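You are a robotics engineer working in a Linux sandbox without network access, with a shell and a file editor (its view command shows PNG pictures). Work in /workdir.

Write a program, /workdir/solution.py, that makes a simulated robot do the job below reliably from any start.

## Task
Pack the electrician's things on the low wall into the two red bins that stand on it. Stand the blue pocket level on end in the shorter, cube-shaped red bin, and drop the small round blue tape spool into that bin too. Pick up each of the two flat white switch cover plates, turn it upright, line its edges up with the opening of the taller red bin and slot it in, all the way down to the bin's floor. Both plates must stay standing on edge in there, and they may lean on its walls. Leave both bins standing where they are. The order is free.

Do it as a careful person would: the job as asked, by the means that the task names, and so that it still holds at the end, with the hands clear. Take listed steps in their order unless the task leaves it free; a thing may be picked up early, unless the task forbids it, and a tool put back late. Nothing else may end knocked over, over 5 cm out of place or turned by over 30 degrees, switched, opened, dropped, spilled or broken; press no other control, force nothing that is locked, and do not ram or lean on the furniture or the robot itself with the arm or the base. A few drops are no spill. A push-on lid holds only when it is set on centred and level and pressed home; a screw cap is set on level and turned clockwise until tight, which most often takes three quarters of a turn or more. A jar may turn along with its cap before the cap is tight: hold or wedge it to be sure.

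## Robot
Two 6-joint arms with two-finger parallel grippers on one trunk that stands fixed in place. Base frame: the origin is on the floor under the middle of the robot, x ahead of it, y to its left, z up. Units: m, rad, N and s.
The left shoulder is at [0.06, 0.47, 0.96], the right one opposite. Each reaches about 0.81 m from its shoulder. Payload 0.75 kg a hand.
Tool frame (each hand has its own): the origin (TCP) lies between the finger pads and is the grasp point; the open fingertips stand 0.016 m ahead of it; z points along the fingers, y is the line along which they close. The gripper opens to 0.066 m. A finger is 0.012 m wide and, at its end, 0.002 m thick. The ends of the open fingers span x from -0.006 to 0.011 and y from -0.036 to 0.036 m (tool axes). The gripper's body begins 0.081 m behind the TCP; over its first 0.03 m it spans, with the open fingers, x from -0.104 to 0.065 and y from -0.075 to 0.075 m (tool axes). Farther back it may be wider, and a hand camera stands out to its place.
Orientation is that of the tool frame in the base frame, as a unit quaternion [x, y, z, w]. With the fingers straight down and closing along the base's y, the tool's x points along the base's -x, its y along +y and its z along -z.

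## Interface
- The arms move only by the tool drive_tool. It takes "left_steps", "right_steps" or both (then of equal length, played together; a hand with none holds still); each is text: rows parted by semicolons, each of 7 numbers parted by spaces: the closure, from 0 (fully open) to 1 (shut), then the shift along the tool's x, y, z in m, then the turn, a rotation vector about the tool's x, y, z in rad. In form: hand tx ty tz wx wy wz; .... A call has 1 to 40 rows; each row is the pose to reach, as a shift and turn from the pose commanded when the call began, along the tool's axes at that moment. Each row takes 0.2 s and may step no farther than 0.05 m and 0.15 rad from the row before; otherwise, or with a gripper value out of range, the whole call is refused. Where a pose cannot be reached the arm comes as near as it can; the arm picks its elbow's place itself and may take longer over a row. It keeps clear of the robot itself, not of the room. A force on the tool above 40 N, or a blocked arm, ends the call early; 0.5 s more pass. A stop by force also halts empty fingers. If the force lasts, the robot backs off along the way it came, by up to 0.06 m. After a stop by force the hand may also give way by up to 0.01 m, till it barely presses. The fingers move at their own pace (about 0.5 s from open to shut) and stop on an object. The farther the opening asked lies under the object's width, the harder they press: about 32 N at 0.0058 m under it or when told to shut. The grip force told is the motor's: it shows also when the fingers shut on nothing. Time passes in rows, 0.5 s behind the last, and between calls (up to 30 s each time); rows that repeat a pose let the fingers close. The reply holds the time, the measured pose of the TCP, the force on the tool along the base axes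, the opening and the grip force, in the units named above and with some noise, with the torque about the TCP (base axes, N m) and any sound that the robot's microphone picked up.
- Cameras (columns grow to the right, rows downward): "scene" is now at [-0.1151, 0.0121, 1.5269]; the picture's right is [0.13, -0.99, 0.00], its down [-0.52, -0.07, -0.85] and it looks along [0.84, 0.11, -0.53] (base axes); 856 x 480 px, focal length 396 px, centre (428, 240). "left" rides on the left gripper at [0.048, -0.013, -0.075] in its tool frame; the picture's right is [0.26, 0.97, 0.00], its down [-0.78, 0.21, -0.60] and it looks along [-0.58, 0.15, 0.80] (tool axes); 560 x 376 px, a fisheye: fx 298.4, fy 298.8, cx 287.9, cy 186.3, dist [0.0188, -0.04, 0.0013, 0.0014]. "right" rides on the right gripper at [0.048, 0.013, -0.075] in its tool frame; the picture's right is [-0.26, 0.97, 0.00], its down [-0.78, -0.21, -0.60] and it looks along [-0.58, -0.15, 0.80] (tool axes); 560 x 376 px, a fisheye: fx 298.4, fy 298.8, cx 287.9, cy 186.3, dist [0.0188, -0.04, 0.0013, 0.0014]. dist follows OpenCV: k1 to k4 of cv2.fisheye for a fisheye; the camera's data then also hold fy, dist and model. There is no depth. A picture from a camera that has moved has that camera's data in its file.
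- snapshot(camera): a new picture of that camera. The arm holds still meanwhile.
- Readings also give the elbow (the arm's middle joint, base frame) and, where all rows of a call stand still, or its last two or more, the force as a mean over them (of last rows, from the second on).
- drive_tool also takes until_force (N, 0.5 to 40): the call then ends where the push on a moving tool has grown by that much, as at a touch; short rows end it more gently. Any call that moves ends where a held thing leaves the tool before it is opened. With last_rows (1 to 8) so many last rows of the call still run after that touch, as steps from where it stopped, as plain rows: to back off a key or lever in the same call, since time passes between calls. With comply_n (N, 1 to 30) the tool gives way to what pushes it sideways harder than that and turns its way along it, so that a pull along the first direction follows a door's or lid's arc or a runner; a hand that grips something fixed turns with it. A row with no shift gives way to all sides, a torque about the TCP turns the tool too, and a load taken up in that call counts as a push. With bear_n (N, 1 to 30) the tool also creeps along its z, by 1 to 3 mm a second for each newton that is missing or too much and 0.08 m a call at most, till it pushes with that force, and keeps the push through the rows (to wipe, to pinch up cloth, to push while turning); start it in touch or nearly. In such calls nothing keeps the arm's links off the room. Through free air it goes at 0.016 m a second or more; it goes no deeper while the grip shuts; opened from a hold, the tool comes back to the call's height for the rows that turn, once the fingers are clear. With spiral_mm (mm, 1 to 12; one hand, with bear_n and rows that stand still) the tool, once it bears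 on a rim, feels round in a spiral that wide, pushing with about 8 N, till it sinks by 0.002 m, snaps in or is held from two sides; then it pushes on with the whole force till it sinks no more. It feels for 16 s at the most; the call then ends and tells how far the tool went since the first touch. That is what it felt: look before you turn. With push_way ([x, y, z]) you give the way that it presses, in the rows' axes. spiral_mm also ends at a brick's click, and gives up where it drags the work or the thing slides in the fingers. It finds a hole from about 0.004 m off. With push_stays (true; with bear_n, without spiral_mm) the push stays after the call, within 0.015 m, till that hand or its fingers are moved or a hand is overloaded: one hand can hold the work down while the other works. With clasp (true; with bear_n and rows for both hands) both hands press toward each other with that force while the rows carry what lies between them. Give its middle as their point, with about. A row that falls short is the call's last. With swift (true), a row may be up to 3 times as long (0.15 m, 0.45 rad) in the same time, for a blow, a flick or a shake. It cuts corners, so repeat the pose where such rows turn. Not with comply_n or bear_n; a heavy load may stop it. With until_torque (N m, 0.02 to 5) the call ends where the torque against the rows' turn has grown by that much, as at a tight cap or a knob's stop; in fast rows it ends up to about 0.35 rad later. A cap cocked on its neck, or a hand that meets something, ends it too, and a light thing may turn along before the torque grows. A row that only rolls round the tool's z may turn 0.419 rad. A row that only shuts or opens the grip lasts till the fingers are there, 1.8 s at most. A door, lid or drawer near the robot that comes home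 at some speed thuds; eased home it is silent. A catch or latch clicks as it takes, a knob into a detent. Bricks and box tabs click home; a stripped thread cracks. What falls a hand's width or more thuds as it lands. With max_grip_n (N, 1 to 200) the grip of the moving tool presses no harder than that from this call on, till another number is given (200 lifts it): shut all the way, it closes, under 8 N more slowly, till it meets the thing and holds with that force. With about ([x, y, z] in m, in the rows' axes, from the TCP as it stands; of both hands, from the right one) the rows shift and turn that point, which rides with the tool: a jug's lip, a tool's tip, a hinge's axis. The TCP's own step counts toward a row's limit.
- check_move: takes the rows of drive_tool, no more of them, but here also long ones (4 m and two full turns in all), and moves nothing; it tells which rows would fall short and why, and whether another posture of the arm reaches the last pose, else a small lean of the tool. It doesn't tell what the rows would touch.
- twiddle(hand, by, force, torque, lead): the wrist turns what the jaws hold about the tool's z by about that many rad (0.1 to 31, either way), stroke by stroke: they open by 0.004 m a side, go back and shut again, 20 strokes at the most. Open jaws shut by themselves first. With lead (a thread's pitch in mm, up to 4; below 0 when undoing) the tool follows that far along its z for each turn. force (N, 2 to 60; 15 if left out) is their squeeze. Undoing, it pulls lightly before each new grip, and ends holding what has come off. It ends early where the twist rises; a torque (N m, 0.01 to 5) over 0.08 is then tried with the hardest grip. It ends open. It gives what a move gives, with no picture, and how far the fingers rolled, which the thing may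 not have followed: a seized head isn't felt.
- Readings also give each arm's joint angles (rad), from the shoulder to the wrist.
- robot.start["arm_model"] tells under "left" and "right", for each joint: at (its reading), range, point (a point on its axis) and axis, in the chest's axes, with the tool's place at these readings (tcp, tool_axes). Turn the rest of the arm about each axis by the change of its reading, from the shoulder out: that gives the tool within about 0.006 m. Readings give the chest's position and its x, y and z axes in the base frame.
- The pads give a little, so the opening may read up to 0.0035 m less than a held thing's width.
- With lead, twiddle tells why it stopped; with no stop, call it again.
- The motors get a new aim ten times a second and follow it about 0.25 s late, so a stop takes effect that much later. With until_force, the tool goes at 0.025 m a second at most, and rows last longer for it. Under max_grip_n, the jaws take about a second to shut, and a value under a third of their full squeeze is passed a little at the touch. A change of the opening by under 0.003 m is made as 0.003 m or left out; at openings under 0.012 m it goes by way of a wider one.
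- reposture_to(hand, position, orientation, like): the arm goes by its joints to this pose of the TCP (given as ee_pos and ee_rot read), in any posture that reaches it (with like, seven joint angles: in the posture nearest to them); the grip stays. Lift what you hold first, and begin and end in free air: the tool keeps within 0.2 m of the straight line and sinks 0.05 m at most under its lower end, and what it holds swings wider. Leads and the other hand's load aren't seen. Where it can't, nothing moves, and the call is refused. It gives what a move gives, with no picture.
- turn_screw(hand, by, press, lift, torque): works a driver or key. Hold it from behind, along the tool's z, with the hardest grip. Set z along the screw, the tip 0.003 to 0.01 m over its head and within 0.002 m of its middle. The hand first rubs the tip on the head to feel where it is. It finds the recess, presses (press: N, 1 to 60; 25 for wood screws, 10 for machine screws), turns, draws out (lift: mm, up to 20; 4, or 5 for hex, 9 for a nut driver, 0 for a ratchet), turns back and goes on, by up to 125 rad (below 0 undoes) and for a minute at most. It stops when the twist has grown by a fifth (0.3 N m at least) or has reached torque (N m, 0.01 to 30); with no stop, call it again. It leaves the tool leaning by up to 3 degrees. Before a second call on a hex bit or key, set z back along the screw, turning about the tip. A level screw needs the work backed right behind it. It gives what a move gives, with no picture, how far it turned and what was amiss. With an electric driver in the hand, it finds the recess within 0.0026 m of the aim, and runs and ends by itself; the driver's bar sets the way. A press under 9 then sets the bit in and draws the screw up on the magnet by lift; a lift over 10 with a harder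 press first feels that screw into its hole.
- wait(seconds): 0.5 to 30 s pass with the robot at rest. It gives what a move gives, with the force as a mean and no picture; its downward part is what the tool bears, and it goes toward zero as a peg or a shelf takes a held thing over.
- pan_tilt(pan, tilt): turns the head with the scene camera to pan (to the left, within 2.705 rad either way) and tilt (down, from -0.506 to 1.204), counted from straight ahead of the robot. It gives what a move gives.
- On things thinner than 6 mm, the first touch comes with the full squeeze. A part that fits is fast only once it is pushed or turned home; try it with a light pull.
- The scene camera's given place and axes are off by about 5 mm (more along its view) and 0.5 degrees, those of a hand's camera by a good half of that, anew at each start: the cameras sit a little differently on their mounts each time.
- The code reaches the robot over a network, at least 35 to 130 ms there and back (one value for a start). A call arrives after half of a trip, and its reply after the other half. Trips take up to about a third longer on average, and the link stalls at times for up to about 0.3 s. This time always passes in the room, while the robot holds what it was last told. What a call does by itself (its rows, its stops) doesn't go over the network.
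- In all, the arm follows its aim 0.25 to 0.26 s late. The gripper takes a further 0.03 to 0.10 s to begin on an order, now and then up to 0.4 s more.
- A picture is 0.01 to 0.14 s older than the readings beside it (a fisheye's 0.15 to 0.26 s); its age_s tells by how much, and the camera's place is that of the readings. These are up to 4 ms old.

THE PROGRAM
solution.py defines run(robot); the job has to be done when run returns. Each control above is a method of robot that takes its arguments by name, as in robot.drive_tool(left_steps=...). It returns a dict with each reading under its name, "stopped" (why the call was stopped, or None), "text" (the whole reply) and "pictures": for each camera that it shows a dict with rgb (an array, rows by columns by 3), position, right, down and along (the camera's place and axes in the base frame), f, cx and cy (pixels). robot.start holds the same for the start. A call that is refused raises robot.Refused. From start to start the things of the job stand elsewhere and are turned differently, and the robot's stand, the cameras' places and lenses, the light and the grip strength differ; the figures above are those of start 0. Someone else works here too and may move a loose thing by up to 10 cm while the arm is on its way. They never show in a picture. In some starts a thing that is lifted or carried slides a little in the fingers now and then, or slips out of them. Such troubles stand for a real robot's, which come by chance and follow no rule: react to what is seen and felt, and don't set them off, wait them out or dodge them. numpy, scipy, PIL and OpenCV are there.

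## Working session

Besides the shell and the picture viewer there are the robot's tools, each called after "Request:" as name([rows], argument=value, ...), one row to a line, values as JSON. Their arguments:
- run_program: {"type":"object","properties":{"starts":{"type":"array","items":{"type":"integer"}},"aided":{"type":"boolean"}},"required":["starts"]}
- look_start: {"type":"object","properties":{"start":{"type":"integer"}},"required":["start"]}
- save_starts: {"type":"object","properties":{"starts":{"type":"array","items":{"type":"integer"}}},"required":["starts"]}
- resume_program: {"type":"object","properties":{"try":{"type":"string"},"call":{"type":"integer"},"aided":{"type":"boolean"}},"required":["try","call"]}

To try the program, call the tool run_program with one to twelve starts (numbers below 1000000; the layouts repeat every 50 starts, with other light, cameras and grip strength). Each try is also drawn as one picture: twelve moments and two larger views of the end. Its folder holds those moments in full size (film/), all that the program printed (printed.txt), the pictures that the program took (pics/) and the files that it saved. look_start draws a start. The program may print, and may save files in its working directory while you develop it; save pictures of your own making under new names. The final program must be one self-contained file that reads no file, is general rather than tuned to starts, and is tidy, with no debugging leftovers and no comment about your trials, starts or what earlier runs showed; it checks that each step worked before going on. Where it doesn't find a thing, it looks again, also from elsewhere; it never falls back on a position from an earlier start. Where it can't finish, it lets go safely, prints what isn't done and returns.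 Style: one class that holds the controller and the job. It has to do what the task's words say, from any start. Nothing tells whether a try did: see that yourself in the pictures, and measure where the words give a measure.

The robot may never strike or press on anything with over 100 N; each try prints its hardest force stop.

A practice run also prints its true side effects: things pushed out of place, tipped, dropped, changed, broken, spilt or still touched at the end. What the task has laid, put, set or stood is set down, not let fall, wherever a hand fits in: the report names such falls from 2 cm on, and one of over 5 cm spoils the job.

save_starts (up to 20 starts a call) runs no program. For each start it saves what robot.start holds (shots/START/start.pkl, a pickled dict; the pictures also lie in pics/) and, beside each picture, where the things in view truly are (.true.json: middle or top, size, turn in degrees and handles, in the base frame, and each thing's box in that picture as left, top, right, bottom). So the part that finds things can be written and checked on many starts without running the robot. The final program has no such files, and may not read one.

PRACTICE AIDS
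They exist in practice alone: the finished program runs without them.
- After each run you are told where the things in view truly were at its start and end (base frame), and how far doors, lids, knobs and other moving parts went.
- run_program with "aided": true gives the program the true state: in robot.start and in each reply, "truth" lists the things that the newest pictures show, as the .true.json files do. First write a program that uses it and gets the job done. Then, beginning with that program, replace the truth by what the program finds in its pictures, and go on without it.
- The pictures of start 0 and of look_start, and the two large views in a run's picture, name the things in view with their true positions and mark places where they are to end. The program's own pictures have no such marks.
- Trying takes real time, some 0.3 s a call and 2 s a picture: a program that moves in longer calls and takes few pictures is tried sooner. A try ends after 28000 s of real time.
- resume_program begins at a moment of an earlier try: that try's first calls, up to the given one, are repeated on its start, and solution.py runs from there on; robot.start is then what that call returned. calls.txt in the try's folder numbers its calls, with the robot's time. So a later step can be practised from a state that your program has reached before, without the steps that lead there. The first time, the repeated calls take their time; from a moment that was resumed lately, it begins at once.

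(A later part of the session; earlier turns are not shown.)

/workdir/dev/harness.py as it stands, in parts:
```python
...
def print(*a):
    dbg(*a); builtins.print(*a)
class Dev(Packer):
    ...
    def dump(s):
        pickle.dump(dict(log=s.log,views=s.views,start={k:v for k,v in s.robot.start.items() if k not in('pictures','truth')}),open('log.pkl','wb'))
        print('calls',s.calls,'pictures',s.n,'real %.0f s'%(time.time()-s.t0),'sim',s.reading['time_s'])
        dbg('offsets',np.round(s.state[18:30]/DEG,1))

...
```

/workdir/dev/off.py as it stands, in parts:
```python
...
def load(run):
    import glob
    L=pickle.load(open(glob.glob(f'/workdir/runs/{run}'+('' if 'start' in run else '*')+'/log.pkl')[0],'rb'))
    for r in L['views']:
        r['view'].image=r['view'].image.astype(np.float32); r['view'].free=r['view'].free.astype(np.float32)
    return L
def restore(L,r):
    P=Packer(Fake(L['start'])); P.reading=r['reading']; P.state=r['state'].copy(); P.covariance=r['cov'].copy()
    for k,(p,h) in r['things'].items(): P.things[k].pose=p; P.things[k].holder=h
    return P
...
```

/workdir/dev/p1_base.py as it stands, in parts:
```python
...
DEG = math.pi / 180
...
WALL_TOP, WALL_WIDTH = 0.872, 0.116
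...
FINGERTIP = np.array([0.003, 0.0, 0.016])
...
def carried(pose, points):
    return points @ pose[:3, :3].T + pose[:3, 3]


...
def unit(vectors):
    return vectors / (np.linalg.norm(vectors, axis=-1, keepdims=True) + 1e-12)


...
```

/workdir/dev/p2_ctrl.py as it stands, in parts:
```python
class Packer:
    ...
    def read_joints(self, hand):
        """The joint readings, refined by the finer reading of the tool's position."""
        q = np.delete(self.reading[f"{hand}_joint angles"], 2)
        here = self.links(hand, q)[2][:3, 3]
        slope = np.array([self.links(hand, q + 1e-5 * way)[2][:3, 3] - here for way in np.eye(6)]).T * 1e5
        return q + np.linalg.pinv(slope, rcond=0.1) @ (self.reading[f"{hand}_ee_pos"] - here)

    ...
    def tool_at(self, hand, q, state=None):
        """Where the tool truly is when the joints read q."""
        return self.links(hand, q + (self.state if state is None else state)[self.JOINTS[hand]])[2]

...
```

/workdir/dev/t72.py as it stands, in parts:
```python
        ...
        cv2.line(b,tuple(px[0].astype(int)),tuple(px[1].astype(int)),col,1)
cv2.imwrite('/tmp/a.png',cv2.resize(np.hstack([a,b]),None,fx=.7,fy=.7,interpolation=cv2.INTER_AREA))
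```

Request:
run_program(starts=[37,87,137,51,101,54,104,66,67,117], aided=true)

```text
start 37: the program ran to its end; ended at 168 s after 136 calls; force stops 0; side effects: none; picture: runs/040_start37/film.png
truly, at the start (base frame, m): pocket level middle [0.569, 0.186, 0.883], turned 74.0 degrees; thread tape spool middle [0.595, -0.03, 0.878], turned -50.0 degrees; switch cover plate middle [0.565, -0.363, 0.875], turned 29.0 degrees; switch cover plate middle [0.56, -0.497, 0.875], turned -90.0 degrees; tall parts bin middle [0.562, -0.132, 0.939], turned -9.0 degrees; shed door key middle [0.531, 0.569, 0.873], turned to -0.0 degrees (shut -22.0, open 22.0); side door key middle [0.57, 0.589, 0.873], turned to 0.0 degrees (shut -22.0, open 22.0); key bunch middle [0.57, 0.507, 0.879], turned -90.0 degrees
truly, at the end (base frame, m): pocket level middle [0.608, 0.367, 0.961], turned -21.0 degrees; parts bin top [0.577, 0.383, 0.876], turned 106.0 degrees; thread tape spool middle [0.56, 0.394, 0.882], turned -44.0 degrees; switch cover plate middle [0.565, -0.363, 0.875], turned 29.0 degrees; tall parts bin top [0.562, -0.132, 0.876], turned -9.0 degrees; switch cover plate middle [0.56, -0.497, 0.875], turned -90.0 degrees; bottle cap middle [0.575, -0.74, 1.162], turned -90.0 degrees; shed door key middle [0.531, 0.569, 0.873], turned to -0.0 degrees (shut -22.0, open 22.0); steel water bottle middle [0.575, -0.74, 0.997], turned -90.0 degrees; sealed wire nut pack middle [0.564, -0.626, 0.906], turned -100.0 degrees; key bunch middle [0.57, 0.507, 0.879], turned -90.0 degrees; side door key middle [0.57, 0.589, 0.873], turned to 0.0 degrees (shut -22.0, open 22.0); parts bin middle [0.577, 0.383, 0.919], turned 106.0 degrees;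 front door key middle [0.609, 0.569, 0.873], turned to 0.0 degrees (shut -22.0, open 22.0)
truly, parts that move: shed door key turns from -22 (shut) to 22 (open) degrees: -0 at the start, -0 to -0 on the way, -0 at the end; side door key turns from -22 (shut) to 22 (open) degrees: 0 at the start, 0 to 0 on the way, 0 at the end; front door key turns from -22 (shut) to 22 (open) degrees: 0 at the start, 0 to 0 on the way, 0 at the end
Setback: the left arm was stopped: stopped (left hand): the held thing left the tool; the commanded pose is now the measured one
calls 136 pictures 26 real 151 s sim 168.0

start 87: the program ran to its end; ended at 135 s after 110 calls; force stops 0; side effects: none; picture: runs/040_start87/film.png
truly, at the start (base frame, m): pocket level middle [0.569, 0.186, 0.883], turned 74.0 degrees; thread tape spool middle [0.595, -0.03, 0.878], turned -50.0 degrees; switch cover plate middle [0.565, -0.363, 0.875], turned 29.0 degrees; switch cover plate middle [0.56, -0.497, 0.875], turned -90.0 degrees; tall parts bin middle [0.562, -0.132, 0.939], turned -9.0 degrees
truly, at the end (base frame, m): pocket level middle [0.609, 0.37, 0.961], turned -15.0 degrees; parts bin top [0.576, 0.383, 0.876], turned 106.0 degrees; thread tape spool middle [0.561, 0.393, 0.882], turned -31.0 degrees; switch cover plate middle [0.565, -0.363, 0.875], turned 29.0 degrees; tall parts bin top [0.562, -0.132, 0.876], turned -9.0 degrees; switch cover plate middle [0.56, -0.497, 0.875], turned -90.0 degrees; bottle cap middle [0.575, -0.74, 1.162], turned -90.0 degrees; shed door key middle [0.531, 0.569, 0.873], turned to -0.0 degrees (shut -22.0, open 22.0); steel water bottle middle [0.575, -0.74, 0.997], turned -90.0 degrees; sealed wire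 nut pack middle [0.564, -0.626, 0.906], turned -100.0 degrees; key bunch middle [0.57, 0.507, 0.879], turned -90.0 degrees; side door key middle [0.57, 0.589, 0.873], turned to 0.0 degrees (shut -22.0, open 22.0); parts bin middle [0.576, 0.383, 0.919], turned 106.0 degrees
truly, parts that move: shed door key turns from -22 (shut) to 22 (open) degrees: -0 at the start, -0 to -0 on the way, -0 at the end; side door key turns from -22 (shut) to 22 (open) degrees: 0 at the start, 0 to 0 on the way, 0 at the end; front door key turns from -22 (shut) to 22 (open) degrees: 0 at the start, 0 to 0 on the way, 0 at the end
calls 110 pictures 21 real 121 s sim 134.8

start 137: the program ran to its end; ended at 242 s after 205 calls; force stops 0; side effects: none; picture: runs/040_start137/film.png
truly, at the start (base frame, m): pocket level middle [0.569, 0.186, 0.883], turned 74.0 degrees; thread tape spool middle [0.595, -0.03, 0.878], turned -50.0 degrees; switch cover plate middle [0.565, -0.363, 0.875], turned 29.0 degrees; switch cover plate middle [0.56, -0.497, 0.875], turned -90.0 degrees; tall parts bin middle [0.562, -0.132, 0.939], turned -9.0 degrees
truly, at the end (base frame, m): pocket level middle [0.612, 0.366, 0.961], turned -13.0 degrees; thread tape spool middle [0.59, 0.38, 0.901], turned -125.0 degrees; switch cover plate middle [0.565, -0.363, 0.875], turned 29.0 degrees; switch cover plate middle [0.56, -0.497, 0.875], turned -90.0 degrees; bottle cap middle [0.575, -0.741, 1.162], turned -90.0 degrees; shed door key middle [0.531, 0.569, 0.873], turned to -0.0 degrees (shut -22.0, open 22.0); steel water bottle middle [0.575, -0.741, 0.997], turned -90.0 degrees; sealed wire nut pack middle [0.564, -0.626, 0.906], turned -100.0 degrees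; key bunch middle [0.57, 0.507, 0.879], turned -90.0 degrees; side door key middle [0.57, 0.589, 0.873], turned to 0.0 degrees (shut -22.0, open 22.0); parts bin middle [0.576, 0.383, 0.919], turned 106.0 degrees
truly, parts that move: shed door key turns from -22 (shut) to 22 (open) degrees: -0 at the start, -0 to -0 on the way, -0 at the end; side door key turns from -22 (shut) to 22 (open) degrees: 0 at the start, 0 to 0 on the way, 0 at the end; front door key turns from -22 (shut) to 22 (open) degrees: 0 at the start, 0 to 0 on the way, 0 at the end
Setback: the spool isn't seen in the cube bin
Setback: the spool isn't found
Setback: the spool isn't found
Setback: the spool isn't found
Setback: the spool isn't found
calls 205 pictures 44 real 202 s sim 241.4

start 51: the program ran to its end; ended at 168 s after 142 calls; force stops 0; side effects: none; picture: runs/040_start51/film.png
truly, at the start (base frame, m): pocket level middle [0.556, 0.208, 0.883], turned -120.0 degrees; thread tape spool middle [0.59, -0.067, 0.878], turned 108.0 degrees; switch cover plate middle [0.557, -0.317, 0.875], turned -178.0 degrees; switch cover plate middle [0.56, -0.447, 0.875], turned -90.0 degrees; tall parts bin middle [0.573, -0.187, 0.939], turned 114.0 degrees
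truly, at the end (base frame, m): pocket level middle [0.584, 0.387, 0.961], turned -40.0 degrees; parts bin top [0.554, 0.406, 0.876], turned 11.0 degrees; thread tape spool middle [0.543, 0.414, 0.882], turned 41.0 degrees; switch cover plate middle [0.557, -0.317, 0.875], turned -178.0 degrees; tall parts bin top [0.573, -0.187, 0.876], turned 114.0 degrees; switch cover plate middle [0.56, -0.447, 0.875], turned -90.0 degrees; bottle cap middle [0.575, -0.69, 1.162], turned -90.0 degrees; steel water bottle middle [0.575, -0.69, 0.997], turned -90.0 degrees; shed door key middle [0.531, 0.619, 0.873], turned to -0.0 degrees (shut -22.0, open 22.0); sealed wire nut pack middle [0.564, -0.576, 0.906], turned -100.0 degrees; parts bin middle [0.554, 0.406, 0.919], turned 11.0 degrees; key bunch middle [0.57, 0.557, 0.879], turned -90.0 degrees; side door key middle [0.57, 0.639, 0.873], turned to 0.0 degrees (shut -22.0, open 22.0)
truly, parts that move: shed door key turns from -22 (shut) to 22 (open) degrees: -0 at the start, -0 to -0 on the way, -0 at the end; side door key turns from -22 (shut) to 22 (open) degrees: 0 at the start, 0 to 0 on the way, 0 at the end; front door key turns from -22 (shut) to 22 (open) degrees: 0 at the start, 0 to 0 on the way, 0 at the end
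Setback: the spool isn't where it was
Setback: the left arm was stopped: stopped (left hand): the held thing left the tool; the commanded pose is now the measured one
calls 142 pictures 28 real 161 s sim 167.9

start 101: the program ran to its end; ended at 245 s after 224 calls; force stops 0; side effects: none; picture: runs/040_start101/film.png
truly, at the start (base frame, m): pocket level middle [0.556, 0.208, 0.883], turned -121.0 degrees; thread tape spool middle [0.59, -0.067, 0.878], turned 108.0 degrees; switch cover plate middle [0.557, -0.317, 0.875], turned -178.0 degrees; switch cover plate middle [0.56, -0.447, 0.875], turned -90.0 degrees; shed door key middle [0.531, 0.619, 0.873], turned to -0.0 degrees (shut -22.0, open 22.0); tall parts bin middle [0.573, -0.187, 0.939], turned 114.0 degrees; side door key middle [0.57, 0.639, 0.873], turned to 0.0 degrees (shut -22.0, open 22.0); key bunch middle [0.57, 0.557, 0.879], turned -90.0 degrees
truly, at the end (base frame, m): pocket level middle [0.587, 0.388, 0.961], turned -36.0 degrees; thread tape spool middle [0.543, 0.417, 0.882], turned 148.0 degrees; switch cover plate middle [0.557, -0.317, 0.875], turned -178.0 degrees; switch cover plate middle [0.56, -0.447, 0.875], turned -90.0 degrees; bottle cap middle [0.575, -0.691, 1.162], turned -90.0 degrees; steel water bottle middle [0.575, -0.691, 0.997], turned -90.0 degrees; shed door key middle [0.531, 0.619, 0.873], turned to -0.0 degrees (shut -22.0, open 22.0); sealed wire nut pack middle [0.564, -0.576, 0.906], turned -100.0 degrees; parts bin middle [0.555, 0.406, 0.919], turned 11.0 degrees; key bunch middle [0.57, 0.557, 0.879], turned -90.0 degrees; side door key middle [0.57, 0.639, 0.873], turned to 0.0 degrees (shut -22.0, open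 22.0)
truly, parts that move: shed door key turns from -22 (shut) to 22 (open) degrees: -0 at the start, -0 to -0 on the way, -0 at the end; side door key turns from -22 (shut) to 22 (open) degrees: 0 at the start, 0 to 0 on the way, 0 at the end; front door key turns from -22 (shut) to 22 (open) degrees: 0 at the start, 0 to 0 on the way, 0 at the end
Setback: the fingers didn't close on the spool
Setback: the left arm was stopped: stopped in row 4 (left hand): the held thing left the tool; the commanded pose is now the measured one
Setback: the left arm was stopped: stopped in row 4 (left hand): the held thing left the tool; the commanded pose is now the measured one
Setback: the spool isn't found
Setback: the spool isn't found
calls 224 pictures 48 real 211 s sim 244.7

start 54: the program ran to its end; ended at 184 s after 149 calls; force stops 0; side effects: none; picture: runs/040_start54/film.png
truly, at the start (base frame, m): pocket level middle [0.59, 0.138, 0.883], turned 106.0 degrees; thread tape spool middle [0.598, -0.091, 0.878], turned -3.0 degrees; switch cover plate middle [0.55, -0.38, 0.875], turned -90.0 degrees; switch cover plate middle [0.56, -0.497, 0.875], turned -90.0 degrees; tall parts bin middle [0.57, -0.25, 0.939], turned -90.0 degrees
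truly, at the end (base frame, m): pocket level middle [0.592, 0.358, 0.961], turned 19.0 degrees; parts bin top [0.559, 0.373, 0.876], turned 15.0 degrees; thread tape spool middle [0.547, 0.379, 0.882], turned 31.0 degrees; switch cover plate middle [0.55, -0.38, 0.875], turned -90.0 degrees; tall parts bin top [0.57, -0.25, 0.876], turned -90.0 degrees; switch cover plate middle [0.56, -0.497, 0.875], turned -90.0 degrees; bottle cap middle [0.575, -0.741, 1.162], turned -90.0 degrees; shed door key middle [0.531, 0.569, 0.873], turned to -0.0 degrees (shut -22.0, open 22.0); sealed wire nut pack middle [0.564, -0.626, 0.906], turned -100.0 degrees; steel water bottle middle [0.575, -0.741, 0.997], turned -90.0 degrees; key bunch middle [0.57, 0.507, 0.879], turned -90.0 degrees; side door key middle [0.57, 0.589, 0.873], turned to 0.0 degrees (shut -22.0, open 22.0); parts bin middle [0.559, 0.373, 0.919], turned 15.0 degrees; front door key middle [0.609, 0.569, 0.873], turned to 0.0 degrees (shut -22.0, open 22.0)
truly, parts that move: shed door key turns from -22 (shut) to 22 (open) degrees: -0 at the start, -0 to -0 on the way, -0 at the end; side door key turns from -22 (shut) to 22 (open) degrees: 0 at the start, 0 to 0 on the way, 0 at the end; front door key turns from -22 (shut) to 22 (open) degrees: 0 at the start, 0 to 0 on the way, 0 at the end
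calls 149 pictures 29 real 169 s sim 183.6

start 104: the program ran to its end; ended at 187 s after 156 calls; force stops 0; side effects: none; picture: runs/040_start104/film.png
truly, at the start (base frame, m): pocket level middle [0.59, 0.138, 0.883], turned 106.0 degrees; thread tape spool middle [0.598, -0.091, 0.878], turned -3.0 degrees; switch cover plate middle [0.55, -0.38, 0.875], turned -90.0 degrees; switch cover plate middle [0.56, -0.497, 0.875], turned -90.0 degrees; tall parts bin middle [0.57, -0.25, 0.939], turned -90.0 degrees
truly, at the end (base frame, m): pocket level middle [0.592, 0.359, 0.961], turned 28.0 degrees; parts bin top [0.561, 0.372, 0.876], turned 15.0 degrees; thread tape spool middle [0.544, 0.38, 0.882], turned 21.0 degrees; switch cover plate middle [0.55, -0.38, 0.875], turned -90.0 degrees; tall parts bin top [0.57, -0.25, 0.876], turned -90.0 degrees; switch cover plate middle [0.56, -0.497, 0.875], turned -90.0 degrees; bottle cap middle [0.575, -0.741, 1.162], turned -90.0 degrees; shed door key middle [0.531, 0.569, 0.873], turned to -0.0 degrees (shut -22.0, open 22.0); sealed wire nut pack middle [0.564, -0.626, 0.906], turned -100.0 degrees; steel water bottle middle [0.575, -0.741, 0.997], turned -90.0 degrees; key bunch middle [0.57, 0.507, 0.879], turned -90.0 degrees; side door key middle [0.57, 0.589, 0.873], turned to 0.0 degrees (shut -22.0, open 22.0); parts bin middle [0.561, 0.372, 0.919], turned 15.0 degrees; front door key middle [0.609, 0.569, 0.873], turned to 0.0 degrees (shut -22.0, open 22.0)
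truly, parts that move: shed door key turns from -22 (shut) to 22 (open) degrees: -0 at the start, -0 to -0 on the way, -0 at the end; side door key turns from -22 (shut) to 22 (open) degrees: 0 at the start, 0 to 0 on the way, 0 at the end; front door key turns from -22 (shut) to 22 (open) degrees: 0 at the start, 0 to 0 on the way, 0 at the end
calls 156 pictures 31 real 176 s sim 187.0

start 66: the program ran to its end; ended at 142 s after 118 calls; force stops 0; side effects: none; picture: runs/040_start66/film.png
truly, at the start (base frame, m): pocket level middle [0.562, 0.23, 0.883], turned -130.0 degrees; thread tape spool middle [0.594, -0.019, 0.878], turned -150.0 degrees; switch cover plate middle [0.557, -0.326, 0.875], turned -179.0 degrees; switch cover plate middle [0.56, -0.447, 0.875], turned -90.0 degrees; tall parts bin middle [0.569, -0.126, 0.939], turned 19.0 degrees
truly, at the end (base frame, m): pocket level middle [0.594, 0.374, 0.961], turned -39.0 degrees; parts bin top [0.567, 0.395, 0.876], turned -177.0 degrees; thread tape spool middle [0.552, 0.405, 0.882], turned -142.0 degrees; switch cover plate middle [0.557, -0.326, 0.875], turned -179.0 degrees; tall parts bin top [0.569, -0.126, 0.876], turned 19.0 degrees; switch cover plate middle [0.56, -0.447, 0.875], turned -90.0 degrees; bottle cap middle [0.575, -0.691, 1.162], turned -90.0 degrees; steel water bottle middle [0.575, -0.691, 0.997], turned -90.0 degrees; shed door key middle [0.531, 0.619, 0.873], turned to -0.0 degrees (shut -22.0, open 22.0); sealed wire nut pack middle [0.564, -0.576, 0.906], turned -100.0 degrees; key bunch middle [0.57, 0.557, 0.879], turned -90.0 degrees; parts bin middle [0.567, 0.395, 0.919], turned -177.0 degrees; side door key middle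 [0.57, 0.639, 0.873], turned to 0.0 degrees (shut -22.0, open 22.0)
truly, parts that move: shed door key turns from -22 (shut) to 22 (open) degrees: -0 at the start, -0 to -0 on the way, -0 at the end; side door key turns from -22 (shut) to 22 (open) degrees: 0 at the start, 0 to 0 on the way, 0 at the end; front door key turns from -22 (shut) to 22 (open) degrees: 0 at the start, 0 to 0 on the way, 0 at the end
calls 118 pictures 23 real 136 s sim 141.5

start 67: the program ran to its end; ended at 200 s after 164 calls; force stops 0; side effects: none; picture: runs/040_start67/film.png
truly, at the start (base frame, m): pocket level middle [0.576, 0.192, 0.883], turned -130.0 degrees; thread tape spool middle [0.546, -0.07, 0.878], turned -155.0 degrees; switch cover plate middle [0.557, -0.31, 0.875], turned 179.0 degrees; switch cover plate middle [0.56, -0.447, 0.875], turned -90.0 degrees; tall parts bin middle [0.586, -0.189, 0.939], turned 179.0 degrees
truly, at the end (base frame, m): pocket level middle [0.6, 0.323, 0.961], turned -28.0 degrees; parts bin top [0.57, 0.344, 0.876], turned 4.0 degrees; thread tape spool middle [0.56, 0.354, 0.882], turned 162.0 degrees; switch cover plate middle [0.557, -0.31, 0.875], turned 179.0 degrees; tall parts bin top [0.586, -0.189, 0.876], turned 179.0 degrees; switch cover plate middle [0.56, -0.447, 0.875], turned -90.0 degrees; bottle cap middle [0.575, -0.691, 1.162], turned -90.0 degrees; steel water bottle middle [0.575, -0.691, 0.997], turned -90.0 degrees; sealed wire nut pack middle [0.564, -0.576, 0.906], turned -100.0 degrees; shed door key middle [0.531, 0.619, 0.873], turned to -0.0 degrees (shut -22.0, open 22.0); key bunch middle [0.57, 0.557, 0.879], turned -90.0 degrees; side door key middle [0.57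, 0.639, 0.873], turned to 0.0 degrees (shut -22.0, open 22.0)
truly, parts that move: shed door key turns from -22 (shut) to 22 (open) degrees: -0 at the start, -0 to -0 on the way, -0 at the end; side door key turns from -22 (shut) to 22 (open) degrees: 0 at the start, 0 to 0 on the way, 0 at the end; front door key turns from -22 (shut) to 22 (open) degrees: 0 at the start, 0 to 0 on the way, 0 at the end
Setback: the fingers didn't close on the spool
Setback: the spool isn't where it was
calls 164 pictures 31 real 177 s sim 200.2

start 117: the program ran to its end; ended at 216 s after 183 calls; force stops 0; side effects: thread tape on the floor; thread tape was dropped, not set down; picture: runs/040_start117/film.png
truly, at the start (base frame, m): pocket level middle [0.576, 0.192, 0.883], turned -130.0 degrees; thread tape spool middle [0.546, -0.07, 0.878], turned -154.0 degrees; switch cover plate middle [0.557, -0.31, 0.875], turned 179.0 degrees; switch cover plate middle [0.56, -0.447, 0.875], turned -90.0 degrees; tall parts bin middle [0.586, -0.189, 0.939], turned 179.0 degrees; shed door key middle [0.531, 0.619, 0.873], turned to -0.0 degrees (shut -22.0, open 22.0); side door key middle [0.57, 0.639, 0.873], turned to 0.0 degrees (shut -22.0, open 22.0); key bunch middle [0.57, 0.557, 0.879], turned -90.0 degrees; front door key middle [0.609, 0.619, 0.873], turned to 0.0 degrees (shut -22.0, open 22.0)
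truly, at the end (base frame, m): pocket level middle [0.597, 0.32, 0.961], turned -43.0 degrees; thread tape spool middle [0.382, 0.087, 0.006], turned 178.0 degrees; switch cover plate middle [0.557, -0.31, 0.875], turned 179.0 degrees; tall parts bin top [0.586, -0.189, 0.876], turned 179.0 degrees; switch cover plate middle [0.56, -0.447, 0.875], turned -90.0 degrees; bottle cap middle [0.575, -0.69, 1.162], turned -90.0 degrees; steel water bottle middle [0.575, -0.69, 0.997], turned -90.0 degrees; sealed wire nut pack middle [0.564, -0.576, 0.906], turned -100.0 degrees; shed door key middle [0.531, 0.619, 0.873], turned to -0.0 degrees (shut -22.0, open 22.0); key bunch middle [0.57, 0.557, 0.879], turned -90.0 degrees; side door key middle [0.57, 0.639, 0.873], turned to 0.0 degrees (shut -22.0, open 22.0); parts bin middle [0.571, 0.344, 0.919], turned 4.0 degrees
truly, parts that move: shed door key turns from -22 (shut) to 22 (open) degrees: -0 at the start, -0 to -0 on the way, -0 at the end; side door key turns from -22 (shut) to 22 (open) degrees: 0 at the start, 0 to 0 on the way, 0 at the end; front door key turns from -22 (shut) to 22 (open) degrees: 0 at the start, 0 to 0 on the way, 0 at the end
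Setback: the fingers didn't close on the spool
Setback: the spool isn't found
Setback: the spool isn't found
Setback: the spool isn't found
Setback: the spool isn't found
calls 183 pictures 41 real 190 s sim 215.6
```

```bash
cd /workdir/runs; for s in 117 67 101 51 37; do echo "=== $s"; awk '/LEVEL of/{f=1} f' 040_start$s/debug.txt | grep -vE "^ v[0-9]+ c[0-9]+ (scene|right)|offsets|isn't found" | sed -E 's/(wall|tall|cube|leve|firs|seco) [0-9.]+\/[0-9]+( \([^)]*\))?;//g; s/  +/ /g' | head -34 | cut -c1-170; done
```

```text
=== 117
 LEVEL of 1 match 0.86 worst 0.84 shown 61 lean 2
 PLAN spool 0.1s ('cl 0.0099', array([ 0.85, 0.78, 1.06, -0.05, 0.47, -0.01]), '', '', '')
 v16 c75 left sur 36 spoo 0.73/104 (21,4,0,0°);
 v17 c78 left sur 2 spoo 0.71/127 (21,3,0,0°);
 v18 c81 left sur 1 spoo 0.76/125 (21,3,0,0°);
 c82 gap 0.000 -> 0.0502
 STOP 83 stopped in row 2 (left hand): the held thing left the tool; the commanded pose is now the measured one
 SOUND 83 ['heard: thud, thud']
 c84 gap 0.066 -> 0.0660
Setback: the fingers didn't close on the spool
 v23 c106 left sur 14 
 v24 c110 left sur 9 
 v25 c113 left sur 3 
 v33 c148 left sur 8 
 v34 c152 left sur 4 
 v35 c155 left sur 2 
calls 183 pictures 41 real 190 s sim 215.6
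=== 67
 LEVEL of 1 match 0.75 worst 0.72 shown 70 lean 1
 PLAN spool 0.1s ('cl 0.0096', array([ 0.85, 0.78, 1.12, -0.06, 0.35, -0.03]), '', '', '')
 v15 c73 left sur 12 spoo 0.72/106 (14,-6,0,0°);
 v16 c76 left sur 1 spoo 0.67/126 (13,-5,0,0°);
 v17 c79 left sur 1 spoo 0.82/125 (13,-5,0,0°);
 c80 gap 0.000 -> 0.0493
 STOP 81 stopped in row 2 (left hand): the held thing left the tool; the commanded pose is now the measured one
 c82 gap 0.066 -> 0.0659
Setback: the fingers didn't close on the spool
 PLAN spool 0.0s ('cl 0.0108', array([ 0.85, 0.73, 1.03, -0.06, 0.77, -0.02]), '', '', '')
 v19 c94 left sur 2 spoo 0.55/109 (11,-5,1,0°);
 v20 c97 left sur 1 spoo 0.52/130 (11,-4,1,0°);
 RECONSIDER v21 spool 0.43/0.37/131 False moved 0 mm 0°
Setback: the spool isn't where it was
 DISTRUST left
 c109 gap 0.066 -> 0.0659
 v23 c114 left sur 1 
 v24 c118 left sur 3 
 PLAN spool 0.0s ('cl 0.0108', array([ 0.85, 0.73, 1.03, -0.06, 0.77, -0.02]), '', '', '')
 v25 c123 left sur 1 spoo 0.56/109 (10,-4,1,0°);
 v26 c126 left sur 1 spoo 0.54/129 (10,-4,1,0°);
 v27 c129 left sur 1 spoo 0.46/132 (10,-4,1,0°);
 c130 gap 0.000 -> 0.0413
 c131 gap 0.000 -> 0.0410
 v28 c134 left sur 8 spoo 0.75/107 (12,-4,1,0°);
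 ROUTE [(527, -43, 913), (541, 12, 913), (554, 68, 913), (568, 124, 912), (581, 180, 912)]
 PLAN cube bin 0.7s ('cl 0.0060', array([ 0.19, 0.24, 1.48, 0.15, 0.97, -0.44]), '', '', '')
 ROUTE [(581, 180, 912), (579, 222, 957), (576, 264, 975), (574, 306, 989), (571, 348, 1002)]
 v29 c144 left sur 2 spoo 0.70/108 (13,-4,1,0°);
 v30 c148 left sur 3 spoo 0.68/108 (12,-4,1,0°);
 release left at [0.5719 0.3502 0.9877] err [0.8 0.8 2.5] 0.6° F [1.4, -1.2, 6.2] gap 0.0410
 c150 gap 0.060 -> 0.0598
 c154 gap 0.066 -> 0.0659
 v31 c161 left sur 2 
=== 101
 LEVEL of 1 match 0.87 worst 0.85 shown 66 lean 2
 PLAN spool 0.1s ('cl 0.0071', array([ 0.78, 0.85, 0.97, 0.05, 0.36, -0.02]), '', '', '')
 v15 c70 left sur 8 spoo 0.62/100 (6,1,0,0°);
 v16 c73 left sur 2 spoo 0.57/119 (5,1,0,0°);
 v17 c76 left sur 1 spoo 0.87/112 (5,1,0,0°);
 c77 gap 0.000 -> 0.0464
 STOP 78 stopped in row 2 (left hand): the held thing left the tool; the commanded pose is now the measured one
 c79 gap 0.066 -> 0.0658
Setback: the fingers didn't close on the spool
 PLAN spool 0.1s ('cl 0.0099', array([ 0.77, 0.8 , 1.04, 0.05, 0.43, -0.01]), '', '', '')
 v19 c92 left sur 3 spoo 0.66/102 (4,2,0,0°);
 v20 c95 left sur 0 spoo 0.59/119 (4,2,0,0°);
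 v21 c98 left sur 3 spoo 0.82/117 (3,2,0,0°);
 c99 gap 0.000 -> 0.0491
 c100 gap 0.000 -> 0.0477
 STOP 101 stopped in row 4 (left hand): the held thing left the tool; the commanded pose is now the measured one
Setback: the left arm was stopped: stopped in row 4 (left hand): the held thing left the tool; the commanded pose is now the measured one
 c103 gap 0.066 -> 0.0658
 PLAN spool 0.0s ('cl 0.0108', array([ 0.77, 0.76, 0.97, 0.05, 0.74, -0.02]), '', '', '')
 v23 c114 left sur 5 spoo 0.77/105 (4,2,0,0°);
 v24 c117 left sur 3 spoo 0.79/123 (3,3,0,0°);
 v25 c120 left sur 1 spoo 0.78/122 (3,3,0,0°);
 c121 gap 0.000 -> 0.0506
 c122 gap 0.000 -> 0.0499
 v26 c125 left sur 5 spoo 0.85/104 (3,2,-2,0°);
 ROUTE [(556, -23, 911), (560, -23, 911), (564, 55, 911), (567, 153, 911), (571, 251, 912)]
 PLAN cube bin 0.5s ('cl 0.0065', array([ 0.03, 0.12, 1.65, 0.27, 0.87, -0.45]), '', '', '')
 ROUTE [(571, 251, 912), (565, 251, 952), (560, 274, 968), (554, 322, 981), (549, 370, 992), (543, 417, 1002)]
 v27 c137 left sur 5 spoo 0.77/107 (3,5,-2,0°);
 STOP 139 stopped in row 4 (left hand): the held thing left the tool; the commanded pose is now the measured one
Setback: the left arm was stopped: stopped in row 4 (left hand): the held thing left the tool; the commanded pose is now the measured one
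 c143 gap 0.066 -> 0.0660
 v32 c161 left sur 2 
 v33 c164 left sur 5 
=== 51
 LEVEL of 1 match 0.83 worst 0.82 shown 63 lean 2
 PLAN spool 0.1s ('cl 0.0071', array([ 0.77, 0.85, 0.99, 0.05, 0.36, -0.01]), '', '', '')
 RECONSIDER v15 spool 0.00/0.00/98 False moved 0 mm 0°
Setback: the spool isn't where it was
 PLAN spool 0.1s ('cl 0.0103', array([ 0.71, 0.69, 1.16, 0.05, 0.49, -0.01]), '', '', '')
 v17 c81 left sur 4 spoo 0.68/101 (2,-0,0,0°);
 v18 c84 left sur 0 spoo 0.65/120 (2,-0,0,0°);
 v19 c87 left sur 1 spoo 0.68/125 (2,-1,0,0°);
 c88 gap 0.000 -> 0.0504
 c89 gap 0.000 -> 0.0498
 v20 c92 left sur 2 spoo 0.88/97 (2,0,-0,0°);
 ROUTE [(587, 3, 913), (582, 64, 937), (578, 126, 942), (574, 187, 937), (569, 248, 912)]
 PLAN cube bin 0.9s ('cl 0.0063', array([ 0.02, 0.25, 1.44, 0.27, 1.17, -0.68]), '', '', '')
 ROUTE [(569, 248, 912), (564, 248, 1028), (558, 309, 1066), (553, 370, 1079), (547, 415, 1069), (542, 415, 1002)]
 STOP 97 stopped (left hand): the held thing left the tool; the commanded pose is now the measured one
Setback: the left arm was stopped: stopped (left hand): the held thing left the tool; the commanded pose is now the measured one
 c99 gap 0.066 -> 0.0656
 PLAN spool 0.0s ('cl 0.0112', array([ 0.4 , 0.46, 1.33, 0.05, 1.17, -0.01]), '', '', '')
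 v22 c109 left sur 6 spoo 0.94/111 (1,2,0,0°);
 v23 c112 left sur 1 spoo 0.94/129 (0,3,0,0°);
 v24 c115 left sur 1 spoo 0.90/136 (0,3,0,0°);
 c116 gap 0.000 -> 0.0408
 c117 gap 0.000 -> 0.0402
 v25 c120 left sur 2 spoo 0.98/93 (1,3,1,0°);
 PLAN cube bin 0.6s ('cl 0.0063', array([ 0.06, 0.34, 1.26, 0.15, 1.38, -0.6 ]), '', '', '')
 ROUTE [(534, 255, 914), (536, 270, 983), (538, 343, 1006), (540, 415, 1015), (542, 415, 1002)]
 v26 c126 left sur 4 spoo 0.80/96 (-0,3,1,0°);
 v27 c130 left sur 3 spoo 0.70/97 (-1,3,2,0°);
 release left at [0.5437 0.4161 0.9839] err [-0.2 0.3 1.5] 0.6° F [3.3, -1.2, 6.2] gap 0.0402
 c132 gap 0.060 -> 0.0602
 c136 gap 0.066 -> 0.0660
 v28 c140 left sur 3 
 TRUTH v28 [('pocket l', (0.584, 0.387, 0.961), -40.0), ('thread t', (0.543, 0.414, 0.882), 41.0), ('parts bi', (0.554, 0.406, 0.919), 11.0)]
 LEVEL of 1 match 0.83 worst 0.79 shown 75 lean 3
=== 37
 LEVEL of 1 match 0.82 worst 0.80 shown 64 lean 2
 PLAN spool 0.1s ('cl 0.0099', array([ 0.72, 0.81, 1.02, 0.19, 0.5 , -0.28]), '', '', '')
 v15 c70 left sur 3 spoo 0.68/103 (9,1,0,0°);
 v16 c73 left sur 0 spoo 0.65/124 (9,1,0,0°);
 v17 c76 left sur 1 spoo 0.87/119 (9,1,0,0°);
 c77 gap 0.000 -> 0.0507
 c78 gap 0.000 -> 0.0502
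 v18 c81 left sur 1 spoo 0.93/95 (9,0,-0,0°);
 ROUTE [(605, -30, 914), (599, 24, 914), (593, 79, 913), (587, 134, 913), (582, 189, 912), (576, 245, 912)]
 STOP 84 stopped (left hand): the held thing left the tool; the commanded pose is now the measured one
Setback: the left arm was stopped: stopped (left hand): the held thing left the tool; the commanded pose is now the measured one
 c86 gap 0.066 -> 0.0660
 PLAN spool 0.0s ('cl 0.0124', array([ 0.59, 0.68, 0.99, -0.01, 1.17, -0.02]), '', '', '')
 v20 c97 left sur 5 spoo 0.94/112 (7,1,0,0°);
 v21 c100 left sur 2 spoo 0.93/133 (7,1,0,0°);
 v22 c103 left sur 1 spoo 0.91/142 (7,1,0,0°);
 c104 gap 0.000 -> 0.0411
 c105 gap 0.000 -> 0.0406
 v23 c108 left sur 1 spoo 0.96/108 (7,0,-1,0°);
 ROUTE [(569, 127, 912), (571, 127, 912), (573, 155, 912), (574, 190, 912), (576, 224, 912)]
 PLAN cube bin 0.6s ('cl 0.0068', array([ 0.12, 0.34, 1.29, 0.1 , 1.22, -0.35]), '', '', '')
 ROUTE [(576, 224, 912), (575, 224, 957), (573, 272, 975), (572, 332, 989), (571, 391, 1001)]
 v24 c118 left sur 10 spoo 0.71/108 (6,2,2,0°);
 v25 c122 left sur 1 spoo 0.65/109 (7,1,1,0°);
 release left at [0.574 0.3915 0.9868] err [0.5 0.4 2. ] 0.3° F [4.6, -0.7, 6.6] gap 0.0406
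 c124 gap 0.060 -> 0.0597
 c128 gap 0.066 -> 0.0656
 v26 c133 left sur 5 
 TRUTH v26 [('pocket l', (0.608, 0.367, 0.961), -21.0), ('thread t', (0.56, 0.394, 0.882), -44.0), ('parts bi', (0.577, 0.383, 0.919), 106.0)]
 LEVEL of 1 match 0.83 worst 0.82 shown 70 lean 2
 SPOOL blue 0.126
calls 136 pictures 26 real 151 s sim 168.0
```

```bash
cd /workdir/dev; cat > t74.py <<'E'
from off import *
import glob,re
rows=[]
for run in sorted(glob.glob('../runs/0[234]*/log.pkl')):
    name=run.split('/')[2]
    if name<'021': continue
    L=pickle.load(open(run,'rb')); log=L['log']
    for i,c in enumerate(log):
        if c['args'].get('max_grip_n')==5:
            h='left' if 'left_steps' in c['args'] else 'right'; r=c['reply']; g1=r[h+'_finger_gap']; g2=log[i+1]['reply'][h+'_finger_gap']
            v=[v for v in L['views'] if v['reading']['time_s']<r['time_s']][-1]; P=restore(L,v); P.reading=r; T=P.tool_at(h,P.read_joints(h)); sp=P.spool.pose
            tip=carried(T,FINGERTIP); hd=unit(T[:3,2]*[1,1,0]-T[:3,0]*[1,1,0]); tilt=math.acos(-T[2,2])/DEG
            out='ok'; gs=[]
            for d in log[i:]:
                st=d['reply'].get('stopped') or ''
                rows_=d['args'].get(h+'_steps','')
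                if rows_ and float(rows_.split()[0])<0.9: break
                gs.append(d['reply'][h+'_finger_gap'])
                if gs[-1]<0.03: out='LOST +%d'%(d['n']-c['n']); break
            rows.append((tilt,name,h[0],g1*1e3,g2*1e3,(tip[2]-WALL_TOP)*1e3,(tip-sp[:3,3])@hd*1e3,min(g for g in gs+[1] if g>0.03)*1e3,out))
pickle.dump(rows,open('/tmp/picks.pkl','wb'))
for r in sorted(rows): print('%2.0f %s %s g %.0f %.0f z %.1f fwd %.1f min %.0f %s'%r)
E
python3 t74.py | sed 's/_start/_/' | column -c 200
```

```text
bash: column: command not found
```

```bash
cd /workdir/dev; python3 t74.py | sed 's/_start/_/' | awk '{printf "%-52s%s", $0, (NR%3?"|":"\n")}'
```

```text
10 025_25 l g 41 40 z 1.9 fwd 2.1 min 40 ok         |10 033_125 l g 41 40 z 1.8 fwd 1.0 min 40 ok        |10 021_12 l g 41 40 z 3.0 fwd 1.2 min 40 ok         
10 036_162 l g 41 40 z 6.4 fwd 0.7 min 40 ok        |10 037_179 l g 41 40 z 5.1 fwd 0.8 min 40 LOST +10  |10 027_101 l g 41 40 z 4.5 fwd 2.5 min 40 ok        
10 034_129 l g 41 40 z 3.2 fwd 1.2 min 40 ok        |10 023_25 l g 41 40 z 4.9 fwd 2.1 min 40 ok         |10 037_175 l g 41 40 z 5.9 fwd 1.3 min 40 ok        
10 040_51 l g 41 40 z 5.0 fwd 1.8 min 40 ok         |10 023_28 l g 41 41 z 3.4 fwd 2.4 min 40 ok         |10 025_29 l g 41 40 z 6.1 fwd 1.7 min 40 ok         
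20 026_68 l g 41 41 z 4.7 fwd 2.8 min 40 ok         |20 021_10 l g 41 40 z 4.7 fwd 2.8 min 40 ok         |20 022_26 l g 41 41 z 6.1 fwd 3.1 min 41 ok         
20 025_18 l g 41 40 z 6.3 fwd 3.1 min 40 ok         |20 022_10 l g 41 41 z 5.5 fwd 3.4 min 41 ok         |20 027_110 l g 41 41 z 5.8 fwd 2.9 min 41 ok        
20 035_151 l g 41 40 z 6.7 fwd 3.2 min 40 ok        |20 036_168 l g 41 40 z 4.4 fwd 3.8 min 40 ok        |20 027_105 l g 41 40 z 6.6 fwd 3.3 min 40 ok        
20 034_27 l g 41 40 z 6.4 fwd 3.5 min 40 ok         |20 037_176 l g 41 41 z 6.5 fwd 4.2 min 41 ok        |20 037_177 l g 41 41 z 5.9 fwd 3.5 min 41 ok        
20 028_121 l g 41 40 z 5.2 fwd 3.2 min 40 ok        |20 023_27 l g 41 40 z 5.5 fwd 3.6 min 40 ok         |20 035_160 l g 41 40 z 5.6 fwd 4.2 min 40 ok        
20 035_155 l g 41 40 z 4.6 fwd 3.5 min 40 ok        |20 027_127 l g 41 40 z 6.4 fwd 4.1 min 40 ok        |20 022_6 l g 41 40 z 6.7 fwd 4.0 min 40 ok          
20 036_164 l g 41 41 z 5.2 fwd 4.9 min 41 ok        |20 037_167 l g 41 41 z 6.8 fwd 3.7 min 41 ok        |20 025_29 l g 41 40 z 6.2 fwd 4.5 min 40 LOST +7    
20 037_222 l g 41 41 z 5.8 fwd 3.1 min 41 ok        |20 023_18 l g 41 40 z 6.2 fwd 3.5 min 40 ok         |20 028_114 l g 41 41 z 6.6 fwd 4.1 min 41 ok        
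20 021_5 l g 41 40 z 5.5 fwd 5.2 min 40 ok          |20 022_12 l g 41 41 z 7.3 fwd 4.1 min 41 ok         |20 022_14 l g 41 41 z 5.9 fwd 4.1 min 41 ok         
20 033_27 l g 41 41 z 6.5 fwd 3.3 min 40 ok         |20 027_106 l g 41 40 z 6.2 fwd 3.8 min 40 ok        |20 033_126 l g 41 40 z 6.5 fwd 4.4 min 40 ok        
20 027_111 l g 41 41 z 5.1 fwd 4.3 min 40 ok        |20 040_37 l g 41 41 z 6.2 fwd 4.3 min 41 ok         |20 035_156 l g 41 40 z 6.4 fwd 4.9 min 40 ok        
20 026_77 l g 41 41 z 5.7 fwd 5.0 min 41 ok         |21 036_171 l g 41 40 z 6.2 fwd 4.8 min 40 ok        |21 028_27 l g 41 40 z 6.5 fwd 5.1 min 40 ok         
21 022_5 l g 41 40 z 6.8 fwd 4.5 min 40 ok          |21 027_112 l g 41 41 z 7.2 fwd 5.4 min 41 ok        |21 023_21 l g 41 40 z 7.1 fwd 4.6 min 40 ok         
21 026_29 l g 41 40 z 7.5 fwd 5.1 min 40 ok         |30 033_124 l g 41 41 z 3.8 fwd 4.6 min 41 ok        |30 037_172 l g 41 41 z 4.1 fwd 3.1 min 41 ok        
30 034_124 l g 41 40 z 4.6 fwd 4.1 min 40 ok        |30 033_128 l g 41 40 z 7.3 fwd 3.6 min 40 ok        |30 023_22 l g 41 40 z 4.8 fwd 3.2 min 40 ok         
30 037_179 l g 41 40 z 5.7 fwd 4.2 min 40 ok        |30 037_174 l g 41 40 z 5.3 fwd 3.7 min 40 ok        |30 025_78 l g 41 41 z 5.8 fwd 3.4 min 41 ok         
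30 035_152 l g 41 40 z 5.6 fwd 4.6 min 40 ok        |30 027_102 l g 41 41 z 6.4 fwd 4.6 min 41 ok        |30 035_154 r g 41 40 z 5.2 fwd 4.8 min 40 ok        
30 040_54 r g 41 41 z 6.2 fwd 5.3 min 41 ok         |30 037_178 l g 41 41 z 5.7 fwd 4.8 min 41 ok        |30 026_54 r g 41 40 z 6.0 fwd 5.6 min 40 ok         
30 021_2 l g 41 41 z 6.6 fwd 4.6 min 41 ok          |30 022_24 l g 41 40 z 4.9 fwd 3.7 min 40 ok         |30 025_17 r g 41 40 z 6.7 fwd 5.3 min 40 ok         
30 025_28 l g 41 41 z 8.0 fwd 6.1 min 40 ok         |30 028_22 l g 41 41 z 3.4 fwd 5.4 min 41 ok         |30 040_104 r g 41 41 z 5.4 fwd 5.6 min 41 ok        
30 023_20 l g 41 40 z 7.4 fwd 5.1 min 40 ok         |30 033_109 l g 41 41 z 6.7 fwd 5.4 min 41 ok        |30 026_70 l g 41 40 z 7.3 fwd 5.2 min 40 ok         
30 021_8 l g 41 41 z 6.3 fwd 4.6 min 41 ok          |30 035_153 l g 41 41 z 7.1 fwd 4.9 min 41 ok        |30 036_170 l g 41 40 z 7.7 fwd 4.8 min 40 ok        
30 026_53 l g 41 41 z 7.4 fwd 5.5 min 41 ok         |30 035_158 l g 41 40 z 5.5 fwd 6.0 min 40 ok        |30 034_70 l g 41 40 z 7.9 fwd 5.5 min 40 ok         
30 026_78 l g 41 41 z 6.2 fwd 6.3 min 41 ok         |30 036_172 l g 41 41 z 5.0 fwd 5.8 min 41 ok        |30 025_20 l g 41 40 z 7.6 fwd 5.4 min 40 ok         
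30 037_220 l g 41 40 z 7.6 fwd 5.8 min 40 ok        |31 033_120 l g 41 41 z 8.9 fwd 6.0 min 40 ok        |31 025_22 l g 41 41 z 4.8 fwd 7.4 min 41 ok         
38 035_161 l g 41 40 z 5.4 fwd 4.4 min 40 ok        |38 035_159 l g 41 40 z 5.1 fwd 5.8 min 40 ok        |38 034_165 l g 41 40 z 5.3 fwd 4.0 min 40 ok        
38 023_19 l g 41 40 z 5.8 fwd 5.1 min 40 ok         |38 033_115 l g 41 40 z 5.0 fwd 5.1 min 40 ok        |38 021_7 l g 41 40 z 6.3 fwd 5.3 min 40 ok          
38 036_151 r g 41 41 z 6.0 fwd 4.4 min 41 ok        |38 022_11 l g 51 50 z 4.5 fwd 4.3 min 50 ok         |38 021_11 l g 38 38 z 6.1 fwd 4.8 min 38 ok         
38 037_163 l g 41 41 z 5.8 fwd 5.6 min 41 ok        |38 035_150 l g 41 40 z 6.3 fwd 5.4 min 40 ok        |38 021_13 l g 41 41 z 4.7 fwd 5.0 min 41 ok         
38 036_151 l g 50 50 z 4.5 fwd 4.8 min 50 ok        |38 040_101 l g 51 50 z 4.4 fwd 4.2 min 50 LOST +18  |38 028_113 l g 41 41 z 4.6 fwd 5.6 min 41 ok        
38 027_109 l g 41 41 z 5.9 fwd 5.6 min 41 ok        |38 037_213 l g 41 40 z 5.1 fwd 5.6 min 40 ok        |38 028_115 l g 41 40 z 5.7 fwd 6.1 min 40 ok        
38 035_157 l g 41 41 z 5.0 fwd 4.4 min 41 ok        |38 027_107 l g 41 40 z 4.8 fwd 5.4 min 40 ok        |38 028_119 l g 41 40 z 5.3 fwd 6.2 min 40 ok        
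38 023_15 l g 41 41 z 4.4 fwd 5.6 min 41 ok         |38 021_9 l g 41 41 z 7.0 fwd 4.7 min 41 ok          |38 022_24 l g 34 33 z 5.7 fwd 6.9 min 33 ok         
38 036_163 l g 41 41 z 4.7 fwd 6.1 min 41 ok        |38 028_109 l g 41 41 z 5.8 fwd 6.2 min 41 ok        |38 023_22 l g 41 41 z 5.0 fwd 5.9 min 41 ok         
38 040_67 l g 41 41 z 7.7 fwd 5.2 min 41 ok         |45 040_54 l g 41 40 z 4.8 fwd 6.0 min 40 ok         |45 033_123 l g 41 41 z 4.8 fwd 6.1 min 40 ok        
45 040_104 l g 41 41 z 5.0 fwd 5.6 min 41 ok        |45 026_54 l g 41 40 z 4.3 fwd 5.1 min 40 ok         |45 027_111 l g 51 50 z 4.8 fwd 5.2 min 33 LOST +8   
45 039_37 l g 50 50 z 4.9 fwd 6.3 min 50 ok         |45 036_166 l g 41 40 z 5.4 fwd 6.3 min 40 ok        |45 035_154 l g 41 40 z 5.2 fwd 6.2 min 40 ok        
45 036_173 l g 41 41 z 6.2 fwd 6.4 min 40 ok        |45 023_23 l g 41 41 z 6.8 fwd 7.2 min 40 ok         |45 037_167 l g 50 50 z 5.8 fwd 6.4 min 50 LOST +14  
45 035_151 r g 50 40 z 5.1 fwd 6.0 min 40 ok        |45 023_16 l g 41 40 z 5.4 fwd 6.0 min 40 ok         |45 040_51 l g 50 50 z 5.1 fwd 6.7 min 42 LOST +10   
45 028_23 l g 41 40 z 6.3 fwd 8.3 min 40 ok         |45 028_116 l g 51 50 z 4.4 fwd 7.2 min 50 LOST +5   |45 027_101 r g 41 41 z 6.0 fwd 6.9 min 41 ok        
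45 034_123 l g 41 40 z 5.6 fwd 6.3 min 40 ok        |45 025_17 l g 41 40 z 6.8 fwd 6.8 min 40 ok         |45 033_116 l g 41 41 z 6.6 fwd 7.4 min 41 ok        
45 036_151 r g 37 36 z 5.5 fwd 6.5 min 36 ok        |45 036_169 l g 41 40 z 6.4 fwd 7.4 min 40 ok        |45 026_50 l g 41 40 z 6.2 fwd 6.9 min 40 ok         
45 036_167 l g 41 40 z 7.1 fwd 6.9 min 40 ok        |45 039_30 l g 41 40 z 8.4 fwd 7.7 min 40 ok         |45 023_17 l g 41 40 z 6.8 fwd 6.6 min 40 ok         
50 040_37 l g 51 50 z 4.4 fwd 7.5 min 50 LOST +7    |50 040_137 l g 51 50 z 4.9 fwd 7.5 min 50 ok        |50 040_66 l g 51 50 z 5.1 fwd 8.1 min 50 ok         
50 040_117 l g 50 13 z 5.2 fwd 6.7 min 50 LOST +1   |50 040_87 l g 41 41 z 6.0 fwd 7.6 min 41 ok         |50 040_101 l g 49 48 z 6.4 fwd 8.0 min 48 LOST +2   
54 040_67 l g 49 15 z 5.0 fwd 9.2 min 49 LOST +1    |54 040_101 l g 46 34 z 6.2 fwd 10.0 min 34 ok       |
```

```bash
cd /workdir/dev; cat > t75.py <<'E'
from off import *
import glob
tiles=[]
for a in sys.argv[1:]:
    name,_,k=a.partition(':'); k=int(k or 0)
    L=load(name); cs=[c for c in L['log'] if c['args'].get('max_grip_n')==5]; c=cs[k]; t=c['reply']['time_s']
    b=[v for v in L['views'] if v['reading']['time_s']<t][-1]; f=[v for v in L['views'] if v['reading']['time_s']>t][0]
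    col=[]
    for r in (b,f):
        v=r['view']; im=(255*np.clip(v.image/255,0,1)**.6)[...,::-1].astype(np.uint8)[50:230,160:430]
        im=cv2.resize(im,None,fx=1.6,fy=1.6,interpolation=cv2.INTER_CUBIC); cv2.putText(im,'%s g%.0f'%(name[4:],c['reply']['left_finger_gap']*1e3),(4,16),0,.55,(0,255,0),1); col.append(im)
    tiles.append(np.vstack(col))
cv2.imwrite('/tmp/a.png',np.hstack(tiles))
E
python3 t75.py 040_start87 040_start37 037_start175
```

```text
(no output)
```

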